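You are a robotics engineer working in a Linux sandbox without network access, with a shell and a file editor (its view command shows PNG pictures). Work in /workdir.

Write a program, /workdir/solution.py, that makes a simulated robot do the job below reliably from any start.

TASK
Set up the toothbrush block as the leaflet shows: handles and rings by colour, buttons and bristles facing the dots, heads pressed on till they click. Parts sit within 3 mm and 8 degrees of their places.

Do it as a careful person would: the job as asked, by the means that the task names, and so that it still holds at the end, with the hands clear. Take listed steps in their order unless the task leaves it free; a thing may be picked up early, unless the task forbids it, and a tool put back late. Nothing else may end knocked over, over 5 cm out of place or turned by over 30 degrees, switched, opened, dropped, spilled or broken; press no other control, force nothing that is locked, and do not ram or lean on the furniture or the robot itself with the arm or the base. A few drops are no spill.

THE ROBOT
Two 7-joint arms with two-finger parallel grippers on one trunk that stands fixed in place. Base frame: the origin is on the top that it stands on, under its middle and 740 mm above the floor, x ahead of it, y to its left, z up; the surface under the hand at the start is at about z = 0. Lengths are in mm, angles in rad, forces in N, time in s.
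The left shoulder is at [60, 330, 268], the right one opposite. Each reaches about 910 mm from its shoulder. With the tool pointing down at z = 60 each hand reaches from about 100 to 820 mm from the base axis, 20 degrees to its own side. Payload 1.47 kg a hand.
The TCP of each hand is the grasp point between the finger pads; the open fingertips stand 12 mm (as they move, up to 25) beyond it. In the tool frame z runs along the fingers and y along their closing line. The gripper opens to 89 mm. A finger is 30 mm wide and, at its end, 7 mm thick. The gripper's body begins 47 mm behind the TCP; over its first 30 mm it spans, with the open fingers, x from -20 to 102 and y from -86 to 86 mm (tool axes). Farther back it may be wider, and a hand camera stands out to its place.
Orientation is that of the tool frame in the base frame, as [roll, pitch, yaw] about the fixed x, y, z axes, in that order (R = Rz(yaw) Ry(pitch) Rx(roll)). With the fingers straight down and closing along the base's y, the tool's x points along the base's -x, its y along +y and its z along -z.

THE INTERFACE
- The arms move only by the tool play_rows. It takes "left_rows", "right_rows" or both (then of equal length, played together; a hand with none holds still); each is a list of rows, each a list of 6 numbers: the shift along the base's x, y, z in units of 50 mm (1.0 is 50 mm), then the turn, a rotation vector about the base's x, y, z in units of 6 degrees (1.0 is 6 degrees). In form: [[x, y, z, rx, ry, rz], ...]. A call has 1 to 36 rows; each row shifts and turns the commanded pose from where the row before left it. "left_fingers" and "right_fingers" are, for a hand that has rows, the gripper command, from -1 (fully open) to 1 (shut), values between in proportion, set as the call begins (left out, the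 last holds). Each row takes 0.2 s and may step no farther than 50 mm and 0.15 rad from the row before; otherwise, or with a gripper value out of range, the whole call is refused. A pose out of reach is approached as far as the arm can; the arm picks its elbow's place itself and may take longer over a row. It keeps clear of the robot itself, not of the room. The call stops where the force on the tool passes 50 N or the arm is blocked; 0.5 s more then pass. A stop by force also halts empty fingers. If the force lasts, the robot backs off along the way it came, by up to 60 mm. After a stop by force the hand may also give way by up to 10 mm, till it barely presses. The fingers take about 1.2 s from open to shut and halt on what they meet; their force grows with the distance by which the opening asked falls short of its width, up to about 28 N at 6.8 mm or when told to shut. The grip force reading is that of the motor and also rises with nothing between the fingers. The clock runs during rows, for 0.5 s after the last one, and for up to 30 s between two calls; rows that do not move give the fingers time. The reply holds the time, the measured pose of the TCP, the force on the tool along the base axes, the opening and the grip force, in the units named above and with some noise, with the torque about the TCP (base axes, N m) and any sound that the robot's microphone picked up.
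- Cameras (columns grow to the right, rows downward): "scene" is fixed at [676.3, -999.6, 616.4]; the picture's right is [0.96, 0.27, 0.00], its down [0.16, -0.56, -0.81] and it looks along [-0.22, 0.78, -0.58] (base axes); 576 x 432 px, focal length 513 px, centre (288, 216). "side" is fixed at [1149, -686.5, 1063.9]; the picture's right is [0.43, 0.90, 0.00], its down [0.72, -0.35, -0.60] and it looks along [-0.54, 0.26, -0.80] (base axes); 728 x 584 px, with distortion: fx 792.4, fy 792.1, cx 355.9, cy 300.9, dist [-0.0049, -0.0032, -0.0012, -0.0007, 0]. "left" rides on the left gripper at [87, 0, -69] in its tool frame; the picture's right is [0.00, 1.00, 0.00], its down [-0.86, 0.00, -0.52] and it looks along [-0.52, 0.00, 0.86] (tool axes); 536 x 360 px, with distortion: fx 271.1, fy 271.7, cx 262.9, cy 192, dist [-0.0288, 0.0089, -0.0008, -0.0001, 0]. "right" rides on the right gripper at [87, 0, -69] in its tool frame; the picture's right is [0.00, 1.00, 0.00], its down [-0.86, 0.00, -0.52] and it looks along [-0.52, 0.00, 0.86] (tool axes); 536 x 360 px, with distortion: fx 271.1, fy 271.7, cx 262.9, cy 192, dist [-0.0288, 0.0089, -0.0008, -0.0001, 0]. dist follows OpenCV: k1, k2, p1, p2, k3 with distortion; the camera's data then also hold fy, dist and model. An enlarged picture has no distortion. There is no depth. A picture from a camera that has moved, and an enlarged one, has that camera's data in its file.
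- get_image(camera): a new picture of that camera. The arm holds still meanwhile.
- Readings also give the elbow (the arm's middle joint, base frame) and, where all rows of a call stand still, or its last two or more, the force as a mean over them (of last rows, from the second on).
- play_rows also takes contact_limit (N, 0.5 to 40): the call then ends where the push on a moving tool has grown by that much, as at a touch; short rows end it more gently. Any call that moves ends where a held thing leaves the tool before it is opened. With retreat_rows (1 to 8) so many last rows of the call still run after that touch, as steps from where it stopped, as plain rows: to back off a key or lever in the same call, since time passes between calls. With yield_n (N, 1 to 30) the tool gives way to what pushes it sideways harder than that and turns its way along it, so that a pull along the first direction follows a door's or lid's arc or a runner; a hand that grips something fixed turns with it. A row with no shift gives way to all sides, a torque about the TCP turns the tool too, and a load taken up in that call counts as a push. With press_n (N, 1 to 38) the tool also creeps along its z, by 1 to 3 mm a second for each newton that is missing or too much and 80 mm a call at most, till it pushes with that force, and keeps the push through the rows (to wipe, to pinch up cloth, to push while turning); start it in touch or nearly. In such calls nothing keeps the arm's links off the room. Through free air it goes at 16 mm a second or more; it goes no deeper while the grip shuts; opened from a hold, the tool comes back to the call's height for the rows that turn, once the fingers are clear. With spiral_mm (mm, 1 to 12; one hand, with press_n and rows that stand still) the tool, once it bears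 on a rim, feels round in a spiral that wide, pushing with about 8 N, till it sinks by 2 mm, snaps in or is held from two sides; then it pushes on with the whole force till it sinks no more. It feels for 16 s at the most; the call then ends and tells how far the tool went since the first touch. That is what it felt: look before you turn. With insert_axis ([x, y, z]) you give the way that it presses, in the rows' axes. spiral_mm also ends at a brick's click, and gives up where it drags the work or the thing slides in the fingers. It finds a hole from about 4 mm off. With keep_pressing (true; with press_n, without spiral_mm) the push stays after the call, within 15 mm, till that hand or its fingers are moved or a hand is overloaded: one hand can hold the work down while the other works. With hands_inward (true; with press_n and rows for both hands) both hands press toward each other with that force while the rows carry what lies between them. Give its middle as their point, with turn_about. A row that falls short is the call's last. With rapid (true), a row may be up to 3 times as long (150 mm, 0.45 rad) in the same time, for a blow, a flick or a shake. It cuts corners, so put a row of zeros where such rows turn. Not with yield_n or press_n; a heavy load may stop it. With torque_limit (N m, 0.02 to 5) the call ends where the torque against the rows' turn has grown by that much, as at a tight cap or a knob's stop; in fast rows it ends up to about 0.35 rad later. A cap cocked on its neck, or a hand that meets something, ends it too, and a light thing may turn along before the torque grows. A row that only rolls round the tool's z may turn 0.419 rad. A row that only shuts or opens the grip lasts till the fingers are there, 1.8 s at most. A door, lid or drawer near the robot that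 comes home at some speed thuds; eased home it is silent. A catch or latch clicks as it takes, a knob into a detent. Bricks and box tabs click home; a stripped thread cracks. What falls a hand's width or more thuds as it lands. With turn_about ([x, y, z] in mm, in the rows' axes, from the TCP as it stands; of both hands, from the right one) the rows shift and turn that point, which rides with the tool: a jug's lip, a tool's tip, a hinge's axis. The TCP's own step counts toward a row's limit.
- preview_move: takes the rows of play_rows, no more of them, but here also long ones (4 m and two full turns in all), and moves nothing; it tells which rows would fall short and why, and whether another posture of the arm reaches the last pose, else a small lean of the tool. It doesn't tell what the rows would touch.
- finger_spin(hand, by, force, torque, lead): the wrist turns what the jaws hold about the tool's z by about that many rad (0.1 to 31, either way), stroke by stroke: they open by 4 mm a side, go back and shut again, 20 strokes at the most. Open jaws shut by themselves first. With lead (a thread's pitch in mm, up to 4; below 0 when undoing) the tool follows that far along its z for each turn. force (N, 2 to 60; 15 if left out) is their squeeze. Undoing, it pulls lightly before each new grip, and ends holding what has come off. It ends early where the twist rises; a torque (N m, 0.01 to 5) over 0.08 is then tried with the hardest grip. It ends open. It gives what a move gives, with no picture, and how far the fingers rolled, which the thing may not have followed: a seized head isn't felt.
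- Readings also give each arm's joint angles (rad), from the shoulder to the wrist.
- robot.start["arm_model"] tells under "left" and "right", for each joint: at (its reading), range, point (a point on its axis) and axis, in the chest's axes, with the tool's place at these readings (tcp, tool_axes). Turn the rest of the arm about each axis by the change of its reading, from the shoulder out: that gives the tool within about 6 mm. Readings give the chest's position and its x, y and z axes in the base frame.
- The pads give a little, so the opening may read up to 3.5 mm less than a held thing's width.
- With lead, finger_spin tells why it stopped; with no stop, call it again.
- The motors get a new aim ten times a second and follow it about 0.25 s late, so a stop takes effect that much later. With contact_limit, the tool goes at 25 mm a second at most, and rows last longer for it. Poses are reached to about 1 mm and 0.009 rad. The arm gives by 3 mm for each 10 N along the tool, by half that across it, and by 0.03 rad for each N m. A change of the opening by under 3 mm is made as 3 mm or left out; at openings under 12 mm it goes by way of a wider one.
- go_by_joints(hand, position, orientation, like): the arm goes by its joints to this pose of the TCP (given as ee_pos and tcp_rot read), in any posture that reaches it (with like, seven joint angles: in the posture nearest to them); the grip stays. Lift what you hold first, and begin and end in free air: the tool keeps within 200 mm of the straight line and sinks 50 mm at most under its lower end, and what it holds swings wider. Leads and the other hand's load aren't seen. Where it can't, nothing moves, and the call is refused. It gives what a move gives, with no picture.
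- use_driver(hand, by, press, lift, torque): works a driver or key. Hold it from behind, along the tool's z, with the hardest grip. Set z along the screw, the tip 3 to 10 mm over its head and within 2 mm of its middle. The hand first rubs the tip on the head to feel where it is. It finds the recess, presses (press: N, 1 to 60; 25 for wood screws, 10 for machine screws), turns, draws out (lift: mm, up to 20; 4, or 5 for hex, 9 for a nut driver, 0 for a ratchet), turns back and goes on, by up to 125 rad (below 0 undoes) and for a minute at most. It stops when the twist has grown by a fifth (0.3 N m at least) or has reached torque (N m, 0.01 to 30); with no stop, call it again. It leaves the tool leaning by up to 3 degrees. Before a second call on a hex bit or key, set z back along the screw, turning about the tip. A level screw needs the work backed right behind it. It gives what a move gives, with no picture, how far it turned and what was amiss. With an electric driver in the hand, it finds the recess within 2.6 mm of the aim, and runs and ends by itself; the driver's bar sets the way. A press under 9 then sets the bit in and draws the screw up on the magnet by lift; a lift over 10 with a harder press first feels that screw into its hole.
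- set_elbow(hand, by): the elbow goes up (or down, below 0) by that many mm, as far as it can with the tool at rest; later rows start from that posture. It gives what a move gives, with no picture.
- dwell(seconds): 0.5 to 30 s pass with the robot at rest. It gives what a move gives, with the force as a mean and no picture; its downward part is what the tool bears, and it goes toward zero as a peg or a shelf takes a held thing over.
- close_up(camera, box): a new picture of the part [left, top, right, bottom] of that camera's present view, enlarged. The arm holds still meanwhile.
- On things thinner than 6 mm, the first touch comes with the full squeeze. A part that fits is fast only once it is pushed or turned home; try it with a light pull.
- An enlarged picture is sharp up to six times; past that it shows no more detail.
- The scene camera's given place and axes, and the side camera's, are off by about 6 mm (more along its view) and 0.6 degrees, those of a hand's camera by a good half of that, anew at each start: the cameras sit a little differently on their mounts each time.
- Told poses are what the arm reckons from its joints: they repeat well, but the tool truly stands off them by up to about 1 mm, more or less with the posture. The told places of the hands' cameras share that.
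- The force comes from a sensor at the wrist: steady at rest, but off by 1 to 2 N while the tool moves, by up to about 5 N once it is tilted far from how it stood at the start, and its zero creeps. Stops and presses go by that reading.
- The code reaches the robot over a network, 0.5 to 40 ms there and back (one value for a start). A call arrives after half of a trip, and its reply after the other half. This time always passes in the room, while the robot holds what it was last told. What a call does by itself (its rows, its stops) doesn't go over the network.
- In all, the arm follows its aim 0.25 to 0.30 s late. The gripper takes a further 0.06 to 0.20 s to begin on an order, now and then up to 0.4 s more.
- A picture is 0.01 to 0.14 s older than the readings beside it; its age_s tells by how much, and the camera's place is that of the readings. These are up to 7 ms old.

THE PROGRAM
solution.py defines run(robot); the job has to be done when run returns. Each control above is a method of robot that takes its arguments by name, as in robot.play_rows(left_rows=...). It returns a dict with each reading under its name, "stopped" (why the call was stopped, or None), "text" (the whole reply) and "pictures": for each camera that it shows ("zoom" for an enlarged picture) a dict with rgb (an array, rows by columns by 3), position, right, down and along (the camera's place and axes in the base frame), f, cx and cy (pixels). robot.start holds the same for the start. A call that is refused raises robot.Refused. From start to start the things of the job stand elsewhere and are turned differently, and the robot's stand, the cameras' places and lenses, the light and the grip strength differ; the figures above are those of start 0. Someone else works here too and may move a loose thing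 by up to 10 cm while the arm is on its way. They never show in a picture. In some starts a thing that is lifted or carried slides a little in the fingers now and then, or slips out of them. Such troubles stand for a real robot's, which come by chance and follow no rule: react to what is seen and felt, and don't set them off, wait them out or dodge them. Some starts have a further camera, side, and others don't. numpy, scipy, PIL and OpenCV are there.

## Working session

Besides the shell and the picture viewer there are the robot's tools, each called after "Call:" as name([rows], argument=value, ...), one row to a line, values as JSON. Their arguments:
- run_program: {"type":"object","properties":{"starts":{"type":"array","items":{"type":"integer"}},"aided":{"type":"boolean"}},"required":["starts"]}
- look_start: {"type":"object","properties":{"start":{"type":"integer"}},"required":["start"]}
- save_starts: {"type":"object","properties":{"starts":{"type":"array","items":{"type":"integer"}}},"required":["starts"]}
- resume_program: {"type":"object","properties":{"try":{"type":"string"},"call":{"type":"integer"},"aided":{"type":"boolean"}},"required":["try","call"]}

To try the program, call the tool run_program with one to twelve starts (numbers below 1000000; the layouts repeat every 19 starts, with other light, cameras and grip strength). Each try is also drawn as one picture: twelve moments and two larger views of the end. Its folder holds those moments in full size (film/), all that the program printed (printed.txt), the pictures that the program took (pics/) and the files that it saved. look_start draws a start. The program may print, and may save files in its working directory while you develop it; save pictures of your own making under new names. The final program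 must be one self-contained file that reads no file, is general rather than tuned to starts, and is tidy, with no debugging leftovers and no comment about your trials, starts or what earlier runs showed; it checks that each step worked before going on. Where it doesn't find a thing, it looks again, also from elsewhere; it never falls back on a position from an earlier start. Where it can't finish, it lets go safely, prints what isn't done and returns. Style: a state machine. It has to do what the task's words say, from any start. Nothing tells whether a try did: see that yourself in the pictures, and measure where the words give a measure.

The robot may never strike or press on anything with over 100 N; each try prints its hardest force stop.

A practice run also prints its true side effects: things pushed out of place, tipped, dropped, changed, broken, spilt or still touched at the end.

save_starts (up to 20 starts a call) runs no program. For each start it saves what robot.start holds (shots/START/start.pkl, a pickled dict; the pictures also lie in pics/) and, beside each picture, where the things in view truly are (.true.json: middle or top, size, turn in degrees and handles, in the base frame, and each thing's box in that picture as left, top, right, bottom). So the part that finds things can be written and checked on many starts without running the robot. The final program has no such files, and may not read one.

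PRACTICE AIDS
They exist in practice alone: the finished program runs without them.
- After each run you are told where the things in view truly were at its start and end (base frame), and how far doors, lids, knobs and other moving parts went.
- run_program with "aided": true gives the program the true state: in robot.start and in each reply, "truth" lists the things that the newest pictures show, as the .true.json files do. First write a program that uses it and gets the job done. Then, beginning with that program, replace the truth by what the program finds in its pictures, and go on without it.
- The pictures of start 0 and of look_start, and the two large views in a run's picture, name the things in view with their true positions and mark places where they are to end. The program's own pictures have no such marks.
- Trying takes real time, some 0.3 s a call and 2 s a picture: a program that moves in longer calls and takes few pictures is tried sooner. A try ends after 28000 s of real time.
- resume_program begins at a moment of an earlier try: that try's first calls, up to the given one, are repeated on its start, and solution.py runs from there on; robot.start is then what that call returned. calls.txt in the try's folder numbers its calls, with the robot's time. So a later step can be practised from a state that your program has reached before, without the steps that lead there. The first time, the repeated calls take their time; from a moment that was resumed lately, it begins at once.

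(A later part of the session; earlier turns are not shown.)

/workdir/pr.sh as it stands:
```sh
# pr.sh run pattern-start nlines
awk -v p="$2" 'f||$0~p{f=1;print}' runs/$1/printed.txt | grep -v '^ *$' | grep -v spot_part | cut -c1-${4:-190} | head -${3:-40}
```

Call:
run_program(starts=[1,3,9,11,14,15], aided=true)

```text
start 1: the program ran to its end; ended at 2481 s after 1594 calls; force stops 0; side effects: none; picture: runs/016_start1/film.png
truly, at the start (base frame, mm): toothbrush block middle [262.0, 82.0, 15.0], turned -129.0 degrees; teal toothbrush handle middle [165.0, 242.0, 79.0], turned -33.0 degrees; teal marker ring middle [83.0, -179.0, 3.0], turned -155.0 degrees; brush cover middle [390.0, -181.0, 18.0], turned -14.0 degrees; pink toothbrush handle middle [308.0, 378.0, 79.0], turned -91.0 degrees; pink marker ring middle [143.0, -188.0, 3.0], turned 36.0 degrees; brush cover middle [243.0, -425.0, 18.0], turned -105.0 degrees; rinsing beaker middle [310.0, -330.0, 43.0], turned -100.0 degrees; mint toothpaste tube middle [259.0, 316.0, 65.0], turned 90.0 degrees; brush head middle [209.0, -155.0, 44.0], turned -120.0 degrees; brush head middle [209.0, -206.0, 44.0], turned -55.0 degrees; leaflet middle [558.0, 59.0, 133.0], turned -92.0 degrees
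truly, at the end (base frame, mm): toothbrush block middle [262.0, 82.0, 15.0], turned -129.0 degrees; teal toothbrush handle middle [324.0, 159.0, 86.0], turned -128.0 degrees; teal marker ring middle [324.0, 159.0, 142.0], turned 69.0 degrees; brush cover middle [390.0, -181.0, 18.0], turned -14.0 degrees; pink toothbrush handle middle [285.0, 109.0, 86.0], turned -129.0 degrees; pink marker ring middle [100.0, -156.0, 3.0], turned 29.0 degrees; brush cover middle [243.0, -425.0, 18.0], turned -105.0 degrees; rinsing beaker middle [310.0, -330.0, 43.0], turned -100.0 degrees; mint toothpaste tube middle [259.0, 316.0, 65.0], turned 90.0 degrees; brush head middle [209.0, -155.0, 44.0], turned -120.0 degrees; brush head middle [209.0, -206.0, 44.0], turned -55.0 degrees; leaflet middle [558.0, 59.0, 133.0], turned -92.0 degrees

start 3: the program ran to its end; ended at 2319 s after 1070 calls; force stops 0; side effects: none; picture: runs/016_start3/film.png
truly, at the start (base frame, mm): toothbrush block middle [319.0, 182.0, 15.0], turned -112.0 degrees; teal toothbrush handle middle [193.0, 241.0, 79.0], turned -64.0 degrees; teal marker ring middle [90.0, -165.0, 3.0], turned -118.0 degrees; brush cover middle [435.0, -113.0, 18.0], turned -118.0 degrees; pink toothbrush handle middle [227.0, 396.0, 79.0], turned -112.0 degrees; pink marker ring middle [100.0, -214.0, 3.0], turned 7.0 degrees; brush cover middle [321.0, -311.0, 18.0], turned 176.0 degrees; rinsing beaker middle [157.0, 43.0, 43.0], turned 35.0 degrees; mint toothpaste tube middle [241.0, 455.0, 65.0], turned -104.0 degrees; brush head middle [209.0, -55.0, 44.0], turned -120.0 degrees; brush head middle [209.0, -106.0, 44.0], turned -55.0 degrees; leaflet middle [554.0, 268.0, 133.0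], turned -88.0 degrees
truly, at the end (base frame, mm): toothbrush block middle [319.0, 182.0, 15.0], turned -112.0 degrees; teal toothbrush handle middle [384.0, 353.0, 33.0], turned 159.0 degrees; teal marker ring middle [407.0, 403.0, 21.0], turned -94.0 degrees; brush cover middle [435.0, -113.0, 18.0], turned -118.0 degrees; pink toothbrush handle middle [333.0, 216.0, 86.0], turned -109.0 degrees; pink marker ring middle [332.0, 216.0, 142.0], turned -83.0 degrees; brush cover middle [321.0, -311.0, 18.0], turned 176.0 degrees; rinsing beaker middle [157.0, 43.0, 43.0], turned 35.0 degrees; mint toothpaste tube middle [241.0, 455.0, 65.0], turned -104.0 degrees; brush head middle [217.0, 253.0, 7.0], turned 66.0 degrees; brush head middle [422.0, 437.0, 14.0], turned 159.0 degrees; leaflet middle [554.0, 268.0, 133.0], turned -88.0 degrees

start 9: the program ran to its end; ended at 1126 s after 520 calls; force stops 0; side effects: none; picture: runs/016_start9/film.png
truly, at the start (base frame, mm): toothbrush block middle [375.0, 230.0, 15.0], turned 54.0 degrees; teal toothbrush handle middle [529.0, 337.0, 79.0], turned -73.0 degrees; teal marker ring middle [100.0, 176.0, 3.0], turned 20.0 degrees; brush cover middle [248.0, 39.0, 18.0], turned 9.0 degrees; pink toothbrush handle middle [587.0, 290.0, 79.0], turned -180.0 degrees; pink marker ring middle [175.0, -58.0, 3.0], turned 104.0 degrees; brush cover middle [34.0, 141.0, 18.0], turned 110.0 degrees; rinsing beaker middle [243.0, -134.0, 43.0], turned -6.0 degrees; mint toothpaste tube middle [687.0, 354.0, 65.0], turned 71.0 degrees; brush head middle [180.0, 96.0, 44.0], turned -165.0 degrees; brush head middle [144.0, 60.0, 44.0], turned -100.0 degrees; leaflet middle [629.0, 35.0,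 133.0], turned -141.0 degrees
truly, at the end (base frame, mm): toothbrush block middle [375.0, 230.0, 15.0], turned 54.0 degrees; teal toothbrush handle middle [316.0, 151.0, 86.0], turned 53.0 degrees; teal marker ring middle [317.0, 151.0, 142.0], turned 113.0 degrees; brush cover middle [248.0, 39.0, 18.0], turned 9.0 degrees; pink toothbrush handle middle [354.0, 201.0, 86.0], turned 55.0 degrees; pink marker ring middle [354.0, 202.0, 142.0], turned 170.0 degrees; brush cover middle [34.0, 141.0, 18.0], turned 110.0 degrees; rinsing beaker middle [243.0, -134.0, 43.0], turned -6.0 degrees; mint toothpaste tube middle [687.0, 354.0, 65.0], turned 71.0 degrees; brush head middle [180.0, 96.0, 44.0], turned -165.0 degrees; brush head middle [496.0, 176.0, 8.0], turned -60.0 degrees; leaflet middle [629.0, 35.0, 133.0], turned -141.0 degrees

start 11: the program ran to its end; ended at 910 s after 539 calls; force stops 0; side effects: none; picture: runs/016_start11/film.png
truly, at the start (base frame, mm): toothbrush block middle [287.0, -203.0, 15.0], turned 152.0 degrees; teal toothbrush handle middle [187.0, 9.0, 79.0], turned -38.0 degrees; teal marker ring middle [460.0, -378.0, 3.0], turned 173.0 degrees; brush cover middle [665.0, -324.0, 18.0], turned 59.0 degrees; pink toothbrush handle middle [95.0, -15.0, 79.0], turned -82.0 degrees; pink marker ring middle [368.0, -532.0, 3.0], turned -34.0 degrees; brush cover middle [492.0, -211.0, 18.0], turned -147.0 degrees; rinsing beaker middle [265.0, -455.0, 43.0], turned 56.0 degrees; mint toothpaste tube middle [125.0, 122.0, 65.0], turned -117.0 degrees; brush head middle [399.0, -385.0, 44.0], turned -75.0 degrees; brush head middle [435.0, -421.0, 44.0], turned -10.0 degrees; leaflet middle [510.0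, -30.0, 133.0], turned -46.0 degrees
truly, at the end (base frame, mm): toothbrush block middle [287.0, -203.0, 15.0], turned 152.0 degrees; teal toothbrush handle middle [374.0, -249.0, 86.0], turned 152.0 degrees; teal marker ring middle [374.0, -249.0, 142.0], turned -45.0 degrees; brush cover middle [374.0, -248.0, 198.0], turned 63.0 degrees; pink toothbrush handle middle [319.0, -219.0, 86.0], turned 149.0 degrees; pink marker ring middle [318.0, -219.0, 142.0], turned 7.0 degrees; brush cover middle [319.0, -220.0, 198.0], turned -28.0 degrees; rinsing beaker middle [208.0, -162.0, 50.0], turned -125.0 degrees; mint toothpaste tube middle [267.0, -194.0, 72.0], turned -28.0 degrees; brush head middle [319.0, -219.0, 179.0], turned 151.0 degrees; brush head middle [374.0, -248.0, 179.0], turned 153.0 degrees; leaflet middle [510.0, -30.0, 133.0], turned -46.0 degrees

start 14: the program ran to its end; ended at 1676 s after 882 calls; force stops 0; side effects: none; picture: runs/016_start14/film.png
truly, at the start (base frame, mm): toothbrush block middle [322.0, -157.0, 15.0], turned -164.0 degrees; teal toothbrush handle middle [275.0, -23.0, 79.0], turned -44.0 degrees; teal marker ring middle [415.0, -467.0, 3.0], turned 106.0 degrees; brush cover middle [523.0, -550.0, 18.0], turned 69.0 degrees; pink toothbrush handle middle [159.0, -4.0, 79.0], turned -45.0 degrees; pink marker ring middle [559.0, -502.0, 13.0], turned -48.0 degrees; brush cover middle [483.0, -249.0, 18.0], turned -171.0 degrees; rinsing beaker middle [548.0, -319.0, 43.0], turned 64.0 degrees; mint toothpaste tube middle [63.0, -219.0, 65.0], turned -154.0 degrees; brush head middle [470.0, -385.0, 44.0], turned -75.0 degrees; brush head middle [506.0, -421.0, 44.0], turned -10.0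 degrees; leaflet middle [621.0, -31.0, 133.0], turned -41.0 degrees
truly, at the end (base frame, mm): toothbrush block middle [322.0, -157.0, 15.0], turned -164.0 degrees; teal toothbrush handle middle [416.0, -130.0, 86.0], turned -164.0 degrees; teal marker ring middle [417.0, -130.0, 142.0], turned 176.0 degrees; brush cover middle [523.0, -550.0, 18.0], turned 69.0 degrees; pink toothbrush handle middle [356.0, -146.0, 86.0], turned -165.0 degrees; pink marker ring middle [356.0, -147.0, 142.0], turned -53.0 degrees; brush cover middle [483.0, -249.0, 18.0], turned -171.0 degrees; rinsing beaker middle [548.0, -319.0, 43.0], turned 64.0 degrees; mint toothpaste tube middle [63.0, -219.0, 65.0], turned -154.0 degrees; brush head middle [354.0, -305.0, 7.0], turned -150.0 degrees; brush head middle [416.0, -129.0, 179.0], turned -156.0 degrees; leaflet middle [621.0, -31.0, 133.0], turned -41.0 degrees

start 15: the program ran to its end; ended at 2189 s after 942 calls; force stops 0; side effects: none; picture: runs/016_start15/film.png
truly, at the start (base frame, mm): toothbrush block middle [412.0, 294.0, 15.0], turned 125.0 degrees; teal toothbrush handle middle [430.0, 418.0, 79.0], turned -101.0 degrees; teal marker ring middle [88.0, 25.0, 13.0], turned -137.0 degrees; brush cover middle [208.0, 302.0, 18.0], turned -57.0 degrees; pink toothbrush handle middle [440.0, 489.0, 79.0], turned -163.0 degrees; pink marker ring middle [27.0, 109.0, 3.0], turned 75.0 degrees; brush cover middle [149.0, -57.0, 18.0], turned 103.0 degrees; rinsing beaker middle [189.0, -122.0, 43.0], turned 38.0 degrees; mint toothpaste tube middle [611.0, 323.0, 65.0], turned 116.0 degrees; brush head middle [180.0, 96.0, 44.0], turned -165.0 degrees; brush head middle [144.0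, 60.0, 44.0], turned -100.0 degrees; leaflet middle [574.0, 18.0, 133.0], turned -122.0 degrees
truly, at the end (base frame, mm): toothbrush block middle [412.0, 294.0, 15.0], turned 125.0 degrees; teal toothbrush handle middle [468.0, 214.0, 86.0], turned 125.0 degrees; teal marker ring middle [468.0, 213.0, 142.0], turned -175.0 degrees; brush cover middle [208.0, 302.0, 18.0], turned -57.0 degrees; pink toothbrush handle middle [433.0, 265.0, 86.0], turned 126.0 degrees; pink marker ring middle [433.0, 265.0, 142.0], turned 100.0 degrees; brush cover middle [149.0, -57.0, 18.0], turned 103.0 degrees; rinsing beaker middle [189.0, -122.0, 43.0], turned 38.0 degrees; mint toothpaste tube middle [611.0, 323.0, 65.0], turned 116.0 degrees; brush head middle [330.0, 168.0, 7.0], turned 66.0 degrees; brush head middle [469.0, 214.0, 179.0], turned 123.0 degrees; leaflet middle [574.0, 18.0, 133.0], turned -122.0 degrees
```

```bash
cd /workdir; python3 dg.py '016_*' | cut -c1-700
```

```text
== runs/016_start1
| teha#59 L2.5/24 [-0.2 -0.8 0. ] y1.9  | piha#103 L0.9/0 [-0.4 0.6 0. ] y-0.7  | teri#145 L4.4/24 [ 0.2 0.3 -0.4] y-9.7  | piri#188 R4.4/35 
  !PICK: the pink ring is not where it was expected
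 [-0.2 1.1 -2.2] y-0.6 PLAN | piri#251 L1.6/2 
  !PLACE: the pink handle is not where it was expected
 [0.4 0.6 0. ] y0.8  
  !MEASURE: the pink ring is not where it was expected
  !MEASURE: the pink ring is not where it was expected
  !MEASURE: the pink ring is not where it was expected
 [-0.9 -0.1 -3.9] y128.2 PLAN | piri#447 L1.2/0 
  !PLACE: the pink handle is not where it was expected
 [0.9 1.1 0. ] y0.7  
  !MEASURE: the pink ring is not where it was expected
  !Not done: pink ring, teal head, pink head, teal cover, pink cover, tube, beaker
== runs/016_start11
| teha#64 R0.9/0 [-0.1 -0.3 0. ] y0.1  | piha#106 R6.2/12 [-0.3 -0.3 0. ] y-2.9  | teri#140 R2.3/0 [-0.1 -0.7 0.2] y-9.7  | piri#169 R1.2/0 [-0.4 -1. 0.1] y-149.2  | tehe#200 R2.2/0 [ 0.1 -0.4 14.1] y1.2 PRESS snap27 [ 0.1 -0.2 0.5] y0.8  | pihe#267 R2.2/0 [ 0.9 0. 13.7] y-3.5 PLAN | pihe#300 R0.8/0 [ 0.2 -0.4 13.3] y1.8 PRESS snap20 [ 0.7 -0.5 0.5] y0.5  | teco#360 R0.8/0 [ 0.3 -0.3 0.7] y-151.1  | pico#402 R1.4/0 [-0.9 0.2 0.6] y-28.9  | tu#438 R2.5/12 [0.7 1. 0. ] y-179.9  | be#478 R1.0/0 [1.2 0.1 0. ] y33.5  
  !The block is set up.
== runs/016_start14
| teha#57 R0.9/0 [-0.8 -0.2 0. ] y0.2  | piha#96 R0.9/0 [-0.5 -1.1 0. ] y-1.1  | teri#134 R1.8/1 
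  !PLACE: the teal ring does not go into its seat
 | teri#239 R2.4/3 [1.1 0.6 1.8] y140.6 PLAN | teri#271 R3.0/5 [ 1.8 -3.3 -0.4] y163.6 PLAN | teri#338 R1.4/0 [ 0.2 1.1 -0.3] y159.3  | piri#374 
  !PLAN: there is no way to take the pink ring
 | piri#399 R2.0/0 [ 0.9 -0.4 -0.4] y159.3  | tehe#434 R2.3/0 [-0.9 1.2 13.4] y-7.1 PLAN | tehe#465 R0.8/0 [ 0.7 -0.1 13.9] y5.7 PRESS snap27 [ 0.6 -0.3 0.4] y7.1  | pihe#527 R2.3/0 thud, thud@ 
  !MEASURE: the pink head is not where it was expected
 | pihe#653 R11.4/84RELAY | pihe#680 R11.0/83RELAY | pihe#710 R10.4/71RELAY | pihe#738 R10.4/71RELAY | pihe#765 R10.4/71RELAY | pihe#791 R10.3/68RELAY | pihe#821 R10.2/68RELAY | pihe#848 R10.2/57RELAY 
  !Not done: pink head, teal cover, pink cover, tube, beaker
== runs/016_start15
| teha#56 L0.9/0 [0.5 0.8 0. ] y0.6  | piha#91 L0.8/0 [ 0.7 -1. 0. ] y0.6  | teri#135 
  !PLAN: there is no way to take the teal ring
 | teri#183 
  !PLAN: there is no way to take the teal ring
 | teri#226 L11.3/24 [ 0.2 0.6 -0.1] y-159.6  | piri#261 L3.9/12 [ 0. 0.3 -0.4] y-125.2  | tehe#298 L2.3/0 [ 8.4 21.6 3.4] y-75.1 PLAN | tehe#326 L1.5/0 
  !PICK: the teal head is not where it was expected
  !MEASURE: the teal head is not where it was expected
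 | tehe#532 L3.7/0 
  !PICK: the teal head is not where it was expected
 thud@ | tehe#581 L2.3/0 [-0.8 0.1 13.2] y-3.2 PRESS snap20 [-0.9 0.1 0.1] y-4.4  
  !MEASURE: the pink head is not where it was expected
 | pihe#694 L10.2/59RELAY | pihe#722 L9.9/56RELAY | pihe#749 L9.9/56RELAY | pihe#778 L9.9/56RELAY | pihe#803 L9.9/56RELAY | pihe#830 L10.0/56RELAY | pihe#856 L9.9/56RELAY | pihe#882 L9.9/56RELAY | pihe#909 L10.0/56RELAY 
  !Not done: pink head, teal cover, pink cover, tube, beaker
== runs/016_start3
| teha#76 L1.6/12 [ 0.7 -0.1 0. ] y0.1  | piha#118 L2.3/12 [ 0.3 -0.1 0. ] y0.5  | teri#159 L3.6/24 [ 0.7 -0.1 -0.1] y113.1  | piri#202 R4.3/35 [0.4 0.2 0.3] y20.2  | tehe#253 L2.2/0 [-0.7 0.2 13.4] y2.9 PRESS snap20 [-1.2 0.1 0.2] y0.5  | pihe#313 L2.2/0 [-0.5 1. 15.5] y-14.5 PLAN | pihe#347 L0.9/0 
  !MEASURE: the pink head is not where it was expected
  !SURVEY: not found: pink head
 thud, thud@ | pihe#698 L2.3/0 
  !PICK: the pink head is not where it was expected
 | pihe#746 L5.2/0 
  !PLACE: the left hand did not get to its goal (stopped in row 2 (left hand): the held thing left the tool; the commanded pose is now the measured one)
 thud@ 
  !SURVEY: not found: teal ring
  !MEASURE: the teal handle is not where it was expected
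  !Not done: teal handle, teal ring, teal head, pink head, teal cover, pink cover, tube, beaker
== runs/016_start9
| teha#46 L0.9/0 [0.1 0.8 0. ] y-0.8  | piha#82 L0.9/0 [ 0. -0.9 0. ] y1.6  | teri#116 L3.4/24 [ 0.7 -0.9 0.6] y39.9  | piri#153 L1.3/0 [ 0.8 -0.4 0.2] y9.3  | tehe#190 L2.3/0 [ 9.9 1.8 17.8] y-106.8 PLAN | tehe#223 L1.9/0 
  !MEASURE: the teal head is not where it was expected
 | tehe#313 L10.0/76RELAY | tehe#341 L10.5/54RELAY | tehe#371 L10.1/77RELAY | tehe#401 L10.5/54RELAY | tehe#430 L10.1/77RELAY | tehe#460 L10.5/53RELAY | tehe#489 L10.1/77RELAY 
  !Not done: teal head, pink head, teal cover, pink cover, tube, beaker
```

```bash
cd /workdir && (sh pr.sh 016_start3 "^PICK pink brush" 15 150; sh pr.sh 016_start14 "^PICK pink brush" 16 150;  sh pr.sh 016_start15 "^PICK teal brush" 15 150; sh pr.sh 016_start9 "^PICK teal brush" 15 150) | grep -vE "^(PLACE|MEASURE )|touch_up|seat" | sed 's/stopped in row//; s/{.contact_limit.: .}//'
```

```text
PICK pink brush's head #313 639s
    #322 pick  [210.3, -55.5, 38.5] F [0.0, -0.1, 0.5] w 14.8  
  [87] #328 see_load pink head 2 p0.41 s0.88 sh0.38 d 0.0 0.0 1.2 err 0.2 -0.7 0.9 y-0.2 t0.0/0
  [88] #328 see_load pink handle 2 p0.80 s0.76 sh0.40 d 0.8 -0.6 0.0 err 0.5 0.7 -0.0 y-0.1 t0.0/0
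  [89] #331 see_load pink head 2 p0.40 s0.86 sh0.39 d 0.3 0.1 -0.1 err 0.2 -0.5 0.5 y-0.2 t0.0/0
  [90] #331 see_load pink handle 2 p0.84 s0.86 sh0.31 d 0.4 -0.2 0.0 err 0.8 0.6 -0.0 y-0.1 t0.0/0
    #337 insert  [332.7, 214.9, 187.7] F [0.0, -0.5, 0.9] w 14.8  12 (left hand): TOUCH 
  [91] #343 measure pink head 1 p0.48 s0.66 sh1.00 d -0.3 -0.4 0.0 err -0.2 -0.5 -0.3 y12.7 t1.4/2
  [92] #347 measure pink head 2 p0.53 s0.75 sh1.00 d -0.2 0.4 -0.4 err 0.2 0.2 -0.7 y0.5 t2.2/2
MAKE_PLAN pink brush's head #347 691s
PICK pink brush's head #527 993s
    #537 pick  [471.2, -385.3, 38.1] F [0.5, 0.7, 0.5] w 13.9  
  [162] #543 see_load pink head 2 p0.35 s0.81 sh0.63 d -0.5 -1.5 -0.6 err -0.6 -1.4 -0.1 y3.4 t0.3/0
  [163] #543 see_load pink handle 2 p0.72 s0.84 sh0.53 d -0.7 -0.5 0.0 err 0.2 -1.1 -0.0 y-0.3 t0.0/0
  [164] #546 see_load pink head 2 p0.51 s0.63 sh0.59 d -1.1 -3.8 -4.1 err -0.6 -4.9 -3.1 y3.5 t0.3/0
  [165] #546 see_load pink handle 2 p0.75 s0.85 sh0.43 d -0.2 0.0 0.0 err -0.0 -1.1 -0.0 y-0.3 t0.0/0
    #549 insert  [356.8, -142.1, 193.0] F [0.9, 0.5, 0.9] w 13.9  8 (right hand): TOUCH 
  [166] #552 see_load pink head 2 p0.46 s0.58 sh0.58 d -1.1 -0.3 0.0 err -2.2 -5.4 -3.2 y3.4 t0.3/0
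  [167] #552 see_load pink handle 2 p0.76 s0.81 sh0.42 d 0.3 -0.3 0.0 err 0.2 -1.4 -0.0 y-0.3 t0.0/0
    #557 insert  [358.7, -141.8, 192.9] F [0.9, 0.3, 0.5] w 13.9  7 (right hand): TOUCH 
  [168] #560 see_load pink head 2 p0.42 s0.49 sh0.57 d -0.2 0.4 0.0 err -1.6 -4.7 -3.0 y3.4 t0.4/0
  [169] #560 see_load pink handle 2 p0.75 s0.86 sh0.40 d -0.1 0.2 0.0 err 0.1 -1.2 -0.0 y-0.3 t0.0/0
    #566 insert  [359.7, -141.3, 193.0] F [1.2, 0.3, 0.3] w 13.9  6 (right hand): TOUCH 
PICK teal brush's head #298 746s
    #308 pick  [180.3, 95.4, 39.0] F [-0.7, 0.4, -0.6] w 14.4  
  [95] #314 see_load teal head 2 p0.53 s0.76 sh0.39 d -0.5 -0.0 1.1 err -0.6 -1.4 0.3 y-1.5 t0.4/0
  [96] #314 see_load teal handle 2 p0.70 s0.65 sh0.48 d -0.7 0.1 0.0 err -1.0 -0.7 -0.0 y0.6 t0.0/0
  [97] #317 see_load teal head 2 p0.45 s0.72 sh0.39 d 0.2 0.0 0.2 err 0.1 -0.9 0.6 y-1.5 t0.4/0
  [98] #317 see_load teal handle 2 p0.73 s0.66 sh0.39 d 0.2 -0.1 0.0 err -0.8 -0.8 -0.0 y0.6 t0.0/0
    #318 insert  [467.9, 213.4, 187.6] F [-0.5, 0.2, 0.0] w 14.4  13 (left hand): TOUCH 
  [99] #324 measure teal head 1 p0.75 s0.36 sh1.00 d -18.5 -12.5 -0.0 err -14.3 -17.2 0.4 y-32.6 t0.8/9
  [100] #326 measure teal head 2 p0.61 s0.30 sh1.00 d -5.3 6.1 -12.2 err -19.5 -12.2 -11.7 y-115.5 t1.0/9
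MAKE_PLAN teal brush's head #326 794s
PICK teal brush's head #190 468s
    #204 pick  [145.1, 59.9, 37.4] F [0.1, -0.1, 0.3] w 14.5  
  [61] #210 see_load teal head 2 p0.68 s0.86 sh0.37 d -0.0 -0.0 -0.8 err 0.4 0.1 -0.4 y-0.4 t0.4/0
  [62] #210 see_load teal handle 2 p0.75 s0.81 sh0.43 d 1.1 -0.2 0.0 err 0.6 -0.3 0.0 y-0.1 t0.0/0
  [63] #213 see_load teal head 2 p0.71 s0.87 sh0.39 d 0.2 -0.1 0.1 err 0.9 -0.4 -0.6 y-0.4 t0.3/0
  [64] #213 see_load teal handle 2 p0.78 s0.84 sh0.36 d 0.2 -0.3 0.0 err 0.8 -0.6 0.0 y-0.1 t0.0/0
    #215 insert  [317.3, 151.8, 186.3] F [0.2, -0.4, 1.0] w 14.5  16 (left hand): TOUCH 
  [65] #221 measure teal head 1 p0.83 s0.43 sh1.00 d 2.5 7.4 -0.0 err 0.8 1.8 -1.4 y-89.7 t0.7/9
  [66] #223 measure teal head 2 p0.57 s0.38 sh1.00 d 2.1 2.2 4.1 err 2.5 3.8 2.7 y-89.9 t1.5/9
MAKE_PLAN teal brush's head #223 516s
```

```bash
cd /workdir && wc -l src/* x_dev.py dg.py dev.py sim.py && cat src/a_head.py src/b_shapes.py
```

```text
  160 src/a_head.py
  261 src/b_shapes.py
  320 src/c_vision.py
  228 src/d_motion.py
  207 src/e_eyes.py
  162 src/f_plan.py
  312 src/g_job.py
   53 x_dev.py
   19 dg.py
   42 dev.py
   82 sim.py
 1846 total
"""Sets up the toothbrush block: handles, rings, heads, covers, tube and beaker, in that order.

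Lengths are in mm, angles in rad, poses are 4 x 4 matrices in the base frame.  A part's own frame
has its origin in the middle of its foot, z along its axis and -y toward its button or bristles.
"""
import enum
import functools
import itertools
import time
from dataclasses import dataclass, replace

import cv2
import numpy as np
from scipy.linalg import block_diag
from scipy.optimize import least_squares
from scipy.sparse.csgraph import dijkstra
from scipy.spatial.transform import Rotation

HANDS = ("left", "right")
DEG = np.pi / 180
UP = np.array([0.0, 0.0, 1.0])


class Setback(Exception):
    """A step did not work and has to be taken up afresh."""


class Lost(Setback):
    """A thing is not where it was thought to be."""

    def __init__(self, thing):
        super().__init__(f"the {thing.name} is not where it was expected")
        self.thing = thing


# --------------------------------------------------------------------------- poses

def frame(shift=(0, 0, 0), turn=(0, 0, 0)):
    pose = np.eye(4)
    pose[:3, :3] = cv2.Rodrigues(np.array(turn, float))[0]
    pose[:3, 3] = shift
    return pose


def upright(x, y, z=0.0, yaw=0.0):
    return frame((x, y, z), (0, 0, yaw))


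def inverse(pose):
    return np.linalg.inv(pose)


def apply(pose, points):
    return np.asarray(points, float) @ pose[:3, :3].T + pose[:3, 3]


def shifted(pose, by):
    moved = np.array(pose)
    moved[..., :3, 3] += by
    return moved


def raised(pose, by):
    return shifted(pose, by * UP)


def spun(pose, by):
    return pose @ frame(turn=by * UP)


def turn_between(start, end):
    """The rotation vector, in base axes, that turns one pose's axes into the other's."""
    return Rotation.from_matrix(end[..., :3, :3] @ np.swapaxes(start[..., :3, :3], -1, -2)).as_rotvec()


def yaw_of(pose):
    return np.arctan2(pose[1, 0] - pose[0, 1], pose[0, 0] + pose[1, 1])


def azimuth_of(vectors):
    return np.arctan2(vectors[..., 1], vectors[..., 0])


def tilt_of(pose):
    return np.arccos(np.clip(pose[2, 2], -1, 1))


def wrapped(angle, period=2 * np.pi):
    return (angle + period / 2) % period - period / 2


def length(vectors):
    return np.linalg.norm(vectors, axis=-1)


def unit(vectors):
    return vectors / np.maximum(length(vectors), 1e-9)[..., None]


def tool_down(azimuth, lean=0.0):
    """Fingers down with the camera toward the azimuth; a lean above 0 raises the camera's side."""
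    return frame(turn=(0, 0, azimuth)) @ frame(turn=(np.pi, 0, 0)) @ frame(turn=(0, lean, 0))


# --------------------------------------------------------------------------- kinematics

class Chain:
    """One arm's kinematics, for many postures at once."""

    def __init__(self, model, chest):
        self.zero = np.array(model["at"])
        self.low, self.high = np.array(model["range"]).T
        self.points = apply(chest, model["point"])
        self.axes = unit(np.array(model["axis"]) @ chest[:3, :3].T)
        self.cross = np.array([np.cross(np.eye(3), axis) for axis in self.axes])
        tool = frame(model["tcp"], Rotation.from_matrix(np.array(model["tool_axes"]).T).as_rotvec())
        self.tool = chest @ tool
        self.shoulder = self.points[1]

    def forward(self, joints):
        """Tool poses, joint places and joint axes for postures (n, 7)."""
        angles = np.atleast_2d(joints) - self.zero
        link = np.tile(np.eye(4), (len(angles), 1, 1))
        step = link.copy()
        points, axes = [], []
        for point, axis, cross, angle in zip(self.points, self.axes, self.cross, angles.T[:, :, None, None]):
            points.append(link[:, :3, :3] @ point + link[:, :3, 3])
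            axes.append(link[:, :3, :3] @ axis)
            step[:, :3, :3] = np.eye(3) + np.sin(angle) * cross + (1 - np.cos(angle)) * (cross @ cross)
            step[:, :3, 3] = point - step[:, :3, :3] @ point
            link = link @ step
        return link @ self.tool, np.stack(points, 1), np.stack(axes, 1)

    def elbow_up(self, poses):
        """Rough postures with the elbow up, to start the solver from."""
        way = poses[:, :3, 3] - 247 * poses[:, :3, 2] - self.shoulder
        joints = np.tile([0.0, 0.0, 0.0, 1.9, 0.0, np.pi - 1.9, 0.0], (len(poses), 1))
        joints[:, 0] = np.arctan2(way[:, 1], way[:, 0]) * np.sign(self.axes[0, 2])
        tools, _, axes = self.forward(joints)
        joints[:, 6] = np.sum(turn_between(tools, poses) * axes[:, 6], axis=1)
        return joints

    def solve(self, poses, seed=None):
        """Postures for tool poses (n, 4, 4), and which of them are sound and clear of the joints' ends."""
        joints = self.elbow_up(poses) if seed is None else np.array(np.broadcast_to(seed, (len(poses), 7)))
        free = [0, 1, 3, 4, 5, 6]
        unsolved = np.arange(len(poses))
        for _ in range(25):
            tools, points, axes = self.forward(joints[unsolved])
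            miss = np.hstack([(poses[unsolved, :3, 3] - tools[:, :3, 3]) / 300, turn_between(tools, poses[unsolved])])
            slope = np.concatenate([np.cross(axes, tools[:, None, :3, 3] - points) / 300, axes], 2)[:, free]
            step = np.linalg.solve(slope @ slope.transpose(0, 2, 1) + 1e-3 * np.eye(6), slope @ miss[..., None])[..., 0]
            joints[unsolved[:, None], free] += step / np.maximum(1, 2.5 * np.abs(step).max(1))[:, None]
            unsolved = unsolved[length(miss) > 2e-3]
            if not len(unsolved):
                break
        joints[:, ::2] = wrapped(joints[:, ::2])
        sound = np.all((joints > self.low + 0.1) & (joints < self.high - 0.1), axis=1)
        sound[unsolved] = False
        return joints, sound


# --------------------------------------------------------------------------- shapes

@dataclass
class Solid:
    """A box, or a cylinder about its own z, swollen by a pad."""
    pose: np.ndarray
    half: tuple
    round: bool = False
    pad: float = 0.0

    def at(self, pose):
        return Solid(pose @ self.pose, self.half, self.round, self.pad)

    def local(self, points):
        return (points - self.pose[:3, 3]) @ self.pose[:3, :3]

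    def distance(self, points):
        x, y, z = np.moveaxis(np.abs(self.local(points)), -1, 0)
        if self.round:
            x, y = np.hypot(x, y), np.zeros_like(y)
        over = np.array([x - self.half[0], y - self.half[1], z - self.half[2]])
        return np.sqrt((np.maximum(over, 0) ** 2).sum(0)) + np.minimum(over.max(0), 0) - self.pad

    def hides(self, eyes, points):
        """Whether the sight lines from eyes to points pass through the solid's box."""
        start, end = self.local(eyes), self.local(points)
        half = (np.array(self.half) + 0.8 * self.pad) * ((0.85, 0.85, 1) if self.round else 1)
        first, second = (-half - start) / (end - start + 1e-9), (half - start) / (end - start + 1e-9)
        return np.maximum(np.minimum(first, second).max(-1), 0) < np.minimum(np.maximum(first, second).min(-1), 0.995)


def box(xs, ys, zs):
    spans = np.array([xs, ys, zs], float)
    return Solid(frame(spans.mean(1)), tuple(np.abs(spans[:, 1] - spans[:, 0]) / 2))


def post(radius, low, high, x=0.0, y=0.0):
    return Solid(frame((x, y, (low + high) / 2)), (radius, radius, (high - low) / 2), True)


def circle(radius, z, count, x=0.0, y=0.0):
    angles = (np.arange(count) + 0.5) * 2 * np.pi / count
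    return np.column_stack([x + radius * np.cos(angles), y + radius * np.sin(angles), np.full(count, z)])


def polygon(corners, z, step):
    corners = np.array([(x, y, z) for x, y in corners], float)
    return np.vstack([np.linspace(a, b, round(length(b - a) / step), endpoint=False)
                      for a, b in zip(corners, np.roll(corners, -1, 0))])


def rectangle(xs, ys, z, step):
    return polygon([(xs[0], ys[0]), (xs[1], ys[0]), (xs[1], ys[1]), (xs[0], ys[1])], z, step)


class Patch:
    """A flat patch on a thing's face, given by its border counterclockwise.

    An edge is four vectors: its middle, its way, and the normals of the two faces that meet in it.
    The paint names what sets the inside off from its surroundings in a picture.
    """

    def __init__(self, paint, border, pose=np.eye(4)):
        start, end, normal = apply(pose, border), apply(pose, np.roll(border, -1, 0)), pose[:3, 2]
        outward = 0.01 * unit(np.cross(end - start, normal))
        self.paint = paint
        self.edges = np.stack([(start + end) / 2, end - start, outward + normal, outward - normal], 1)


class Body:
    """A stack of round or oval sections (z, radius in x[, radius in y]) about the z of a pose."""

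    def __init__(self, paint, sections, pose=np.eye(4), sides=40):
        self.paint, self.to_own = paint, inverse(pose)
        self.sections = rows = np.array([(row[1], row[-1], row[0]) for row in sections], float)
        ends = rows[[0, -1]] * (0.01, 0.01, 1)
        between = [np.linspace(a, b, 1 + int(length(b - a) / 2.5), endpoint=False) for a, b in zip(rows, rows[1:])]
        net = apply(pose, np.vstack([ends[:1], *between, rows[-1:], ends[1:]])[:, None] * circle(1, 1, sides))
        after = np.roll(net, -1, 1)
        faces = unit(np.cross(after[1:] - net[:-1], net[1:] - after[:-1]))
        around = np.stack([(net + after)[1:-1] / 2, (after - net)[1:-1], faces[:-1], faces[1:]], 2)
        along = np.stack([(net[1:] + net[:-1]) / 2, net[1:] - net[:-1], faces, np.roll(faces, 1, 1)], 2)[1:-1]
        self.edges = np.vstack([around.reshape(-1, 4, 3), along.reshape(-1, 4, 3)])

    def encloses(self, points):
        x, y, z = np.moveaxis(apply(self.to_own, points), -1, 0)
        a, b = (np.maximum(np.interp(z, self.sections[:, 2], self.sections[:, i], 0, 0) - 0.1, 1e-6) for i in (0, 1))
        return (x / a) ** 2 + (y / b) ** 2 < 1


@dataclass
class Hold:
    """A way to take a part: a point of its axis lies between the pads."""
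    height: float       # of that point
    width: float        # of the part there
    depth: float        # from the fingertips to that point
    offset: float = 0   # of that point along the tool's x
    side: float = None  # the one azimuth, with its opposite, that the tool's x may have

    def grips(self, azimuths, lean):
        """Tool poses in the part's frame."""
        back = frame((-self.offset, 0, self.depth - fingertips(self.width)))
        return np.array([raised(tool_down(azimuth, lean), self.height) @ back for azimuth in azimuths])


@dataclass(eq=False)
class Kind:
    """A sort of thing: its shape, its looks, and where the fingers take it."""
    solids: list
    pieces: list
    mark: tuple = ()        # a paint, and a point that always shows it
    grain: float = 4.0      # the step of a search for it
    period: float = 0.0     # the turn about its axis after which it looks the same; 0 for any
    holds: tuple = ()       # the best one first
    lead: float = 0.0       # the way it goes down into or over its seat

    def __post_init__(self):
        self.edges = np.vstack([piece.edges for piece in self.pieces])
        self.owners = np.repeat(np.arange(len(self.pieces)), [len(piece.edges) for piece in self.pieces])
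        self.flat = np.array([isinstance(piece, Patch) for piece in self.pieces])[self.owners]
        self.sharp = np.sum(self.edges[:, 2] * self.edges[:, 3], 1) < 0.8
        self.height = self.edges[:, 0, 2].max()
        self.radius = length(self.edges[:, 0, :2]).max()
        diagonals = np.array(list(itertools.product((-1, 1), repeat=3)))
        self.corners = self.edges[(self.edges[:, 0] @ diagonals.T).argmax(0), 0]

    def showing(self, eye):
        """The edges that show from an eye in the thing's frame, and which of them bound its outline."""
        facing = np.einsum("ij,ikj->ki", unit(eye - self.edges[:, 0]), self.edges[:, 2:])
        bounding = np.where(self.flat, facing[0] > 0.2, facing[0] * facing[1] < 0)
        chosen = np.flatnonzero(bounding | self.sharp & (facing.min(0) > 0.1))
        middles = self.edges[chosen, :1]
        rays = middles + np.geomspace(0.6, 160, 40)[:, None] * unit(eye - middles)
        for piece in self.pieces:
            if isinstance(piece, Body):
                clear = ~piece.encloses(rays).any(1)
                chosen, rays = chosen[clear], rays[clear]
        return chosen, bounding[chosen]

    def balls(self):
        """Spheres (x, y, z, radius) that fill the thing roughly."""
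        rows = []
        for solid in self.solids:
            radius, reach = solid.half[0], max(solid.half[2] - solid.half[0], 0)
            heights = np.linspace(-reach, reach, 2 + int(reach / 5))
            rows += [(*(solid.pose[:3, 3] + z * UP), radius) for z in heights]
        return np.array(rows)


HOLES = {"teal": (-98, 14.2), "pink": (-36, 14.2), "tube": (22, 15.7), "beaker": (88, 28.0)}    # x and radius
BLOCK_TOP, HOLE_FLOOR, RACK_TOP = 30.0, 7.0, 10.0
FRONT = frame(turn=(np.pi / 2, 0, 0))                           # z toward a part's front
SHEET = frame((0, -96, 3), (62 * DEG, 0, 0))                    # the leaflet's face, y up the page
FULL_TURN = 2 * np.pi

BLOCK = Kind([box((-128, 128), (-42, 42), (0, BLOCK_TOP))],
             [Patch("grey", rectangle((-128, 128), (-42, 42), BLOCK_TOP, 6)),
              *(Patch("dark", circle(radius, BLOCK_TOP, 36, x)) for x, radius in HOLES.values()),
              *(Patch(colour, circle(6, BLOCK_TOP, 24, HOLES[colour][0], -28)) for colour in ("teal", "pink"))],
             mark=("grey", (-7, 0, BLOCK_TOP)), grain=6, period=FULL_TURN)
RACK = Kind([box((-25, 175), (-25, 25), (0, RACK_TOP))] + [post(5, 0, 26, x) for x in (0, 50, 100, 150)],
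            [Patch("light", rectangle((-25, 175), (-25, 25), RACK_TOP, 4))], period=FULL_TURN)
LEAFLET = Kind([box((-220, 220), (-8, 305), (-130, 8)).at(SHEET)],
               [Patch("cool", rectangle((-210, 210), (0, 299), 0, 25), SHEET),
                Patch("dark", rectangle((8, 191), (16, 77), 0, 5), SHEET),
                Patch("light", circle(19, 0, 20, 162, 46), SHEET),
                Patch("dark", polygon([(-195, 219), (-118, 202), (-106, 220), (-180, 236)], 0, 6), SHEET)],
               mark=("grey", apply(SHEET, (52, 62, 0))), grain=8, period=FULL_TURN)
HANDLE = Kind([post(13.5, 0, 132), post(4, 132, 158)],
              [Body("own", [(0, 12.2), (1.6, 13.5), (50, 13.55), (80, 13.4), (100, 13.1), (118, 12.2), (132, 10.4)]),
               Body("plain", [(132, 4.55), (137.5, 4.55)], sides=12),
               Body("plain", [(137.5, 2.2), (156, 2.2), (158, 1.2)], sides=10),
               Body("plain", [(13.15, 4.95), (14.1, 4.55)], raised(FRONT, 88), 24)],
              mark=("own", (0, 0, 115)), period=FULL_TURN, lead=23,
              holds=[Hold(100, 26.5, 10), Hold(108, 26, 10), Hold(85, 27, 8, 6), Hold(85, 27, 8, -6)])
RING = Kind([post(10, 0, 6)],
            [Body("own", [(0, 9.3), (0.7, 10), (5.3, 10), (6, 9.3)]), Patch("dark", circle(4.9, 5.2, 16))],
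            mark=("own", (7, 0, 6)), grain=2.5, lead=26,
            holds=[Hold(3, 20, 5), Hold(3, 20, 1.7), *(Hold(4.3, 20, 1.7, offset) for offset in (10, -10, 6, -6, 12, -12))])
HEAD = Kind([post(7.5, 0, 55), post(9, 55, 69, y=-3)],
            [Body("cool", [(0, 7.3), (12, 7.4), (41, 3.5), (56, 3.0)], sides=32),
             Body("cool", [(-2.6, 6.5), (2.6, 6.5)], raised(FRONT, 62.2), 28),
             Body("cool", [(2.6, 5.7), (9.7, 5.7)], raised(FRONT, 62.2), 20)],
            mark=("cool", (0, 0, 62)), grain=3, period=FULL_TURN,
            holds=[Hold(9, 15, 5), Hold(9, 15, 3.5, 10), Hold(9, 15, 3.5, -10)], lead=7)
COVER = Kind([post(13.5, 0, 36)], [Body("cool", [(0, 13.25), (33.5, 13.25), (36, 11)])],
             mark=("blue", (0, 0, 30)), holds=[Hold(22, 27, 9), Hold(22, 27, 8, 6), Hold(22, 27, 8, -6)], lead=34)
TUBE = Kind([post(15, 0, 40), box((-19.5, 19.5), (-13, 13), (40, 85)), box((-23, 23), (-7, 7), (85, 130))],
            [Body("green", [(0, 14.8), (25, 15), (36, 15.5, 13.4)]), Body("cool", [(36, 15.5, 13.4), (108, 21.5, 3.6)]),
             Body("green", [(108, 21.5, 3.6), (130, 23, 0.6)])],
            mark=("green", (0, 0, 122)), period=np.pi, lead=23,
            holds=[Hold(100, 12, 10, side=0), Hold(118, 7, 10, side=0),
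                   Hold(62, 36, 6, 8, np.pi / 2), Hold(62, 36, 6, -8, np.pi / 2)])
BEAKER = Kind([post(29.5, 0, 85)],
              [Body("light", [(0, 26.5), (85, 29.6)], sides=48), Patch("dark", circle(27.1, 85, 72))],
              mark=("dark", (0, 0, 85)), grain=3, holds=[Hold(78, 59, 12), Hold(62, 58, 12), Hold(40, 56, 10)], lead=23)


@dataclass(eq=False)
class Thing:
    name: str
    kind: Kind
    colour: str = ""
    base: "Thing" = None        # what it goes in or on
    seat: np.ndarray = None     # its place in the frame of that
    pose: np.ndarray = None     # None while it is not known
    last_seen: np.ndarray = None
    done: bool = False
    clicked: bool = False
    attempts: int = 0

    def solids(self):
        return [] if self.pose is None else [solid.at(self.pose) for solid in self.kind.solids]

    def paint(self, name):
        return PAINTS.index(self.colour if name == "own" else name)

    def lowest(self, pose):
        return apply(pose, self.kind.edges[::3, 0])[:, 2].min()

    def corners(self):
        return apply(self.pose, self.kind.corners)

    def middle(self):
        return apply(self.pose, UP * self.kind.height / 2)


# --------------------------------------------------------------------------- the robot's own shape

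FULL_OPENING, PALM = 89.0, 46.5
LENS = frame((86.73, 0.3, -69), (0, -0.5443, 0)) @ frame(turn=(0, 0, np.pi / 2))     # a hand's camera in its tool frame
POLE = [post(51, 0, 42), post(46, 42, 80), box((-120, 78), (-28, 28), (79, 102)), post(22, 100, 120, -85),
        post(20, 0, 900).at(frame((0, 0, 95), (0, -0.2, 0)))]
BODY_BALLS = np.array(
    [(x, y, -59, 12.5) for x in (-10, 4, 18) for y in range(-40, 41, 16)]
    + [(3, y, -85, 32) for y in (-22, 0, 22)] + [(0, y, -118, 37) for y in (-17, 17)]
    + [(-43, y, z, 17) for y in (-8, 8) for z in (-93, -109)]
    + [(93, 0, -83, 23), (50, 0, -115, 12), (65, 0, -105, 12), (78, 0, -95, 12)]
    + [(0, 0, z, 52) for z in (-170, -215, -255)])


def fingertips(opening):
    """How far the fingertips stand beyond the TCP."""
    return np.sqrt(55 ** 2 - (opening / 2 - 9) ** 2) - 30


def finger_balls(opening):
    y, z = opening / 2, fingertips(opening)
    one = np.array([(x, y + 3.5, z - back, 3.5) for x in (-12.5, -6, 0, 6, 12.5) for back in (3.5, 9)]
                   + [(x, y + 7, z - back, 7) for x in (-9, 0, 9) for back in (17, 27, 37)]
                   + [(x, y + 11.5, z - 47, 8.5) for x in (-7, 7)]
                   + [(0, y + 20, z - 55, 11), (0, y + 28, z - 62, 11), (0, y + 41, z - 72, 12)])
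    return np.vstack([one, one * (1, -1, 1, 1)])


def finger_solids(opening):
    y, z = opening / 2, fingertips(opening)
    spans = (((0, 7.5), (z - 10, z + 0.5)), ((0, 15), (z - 41, z - 10)), ((3, 50), (z - 75, z - 41)))
    return [box((-16.5, 16.5), side * (y + np.array(ys)), zs) for side in (-1, 1) for ys, zs in spans]
```

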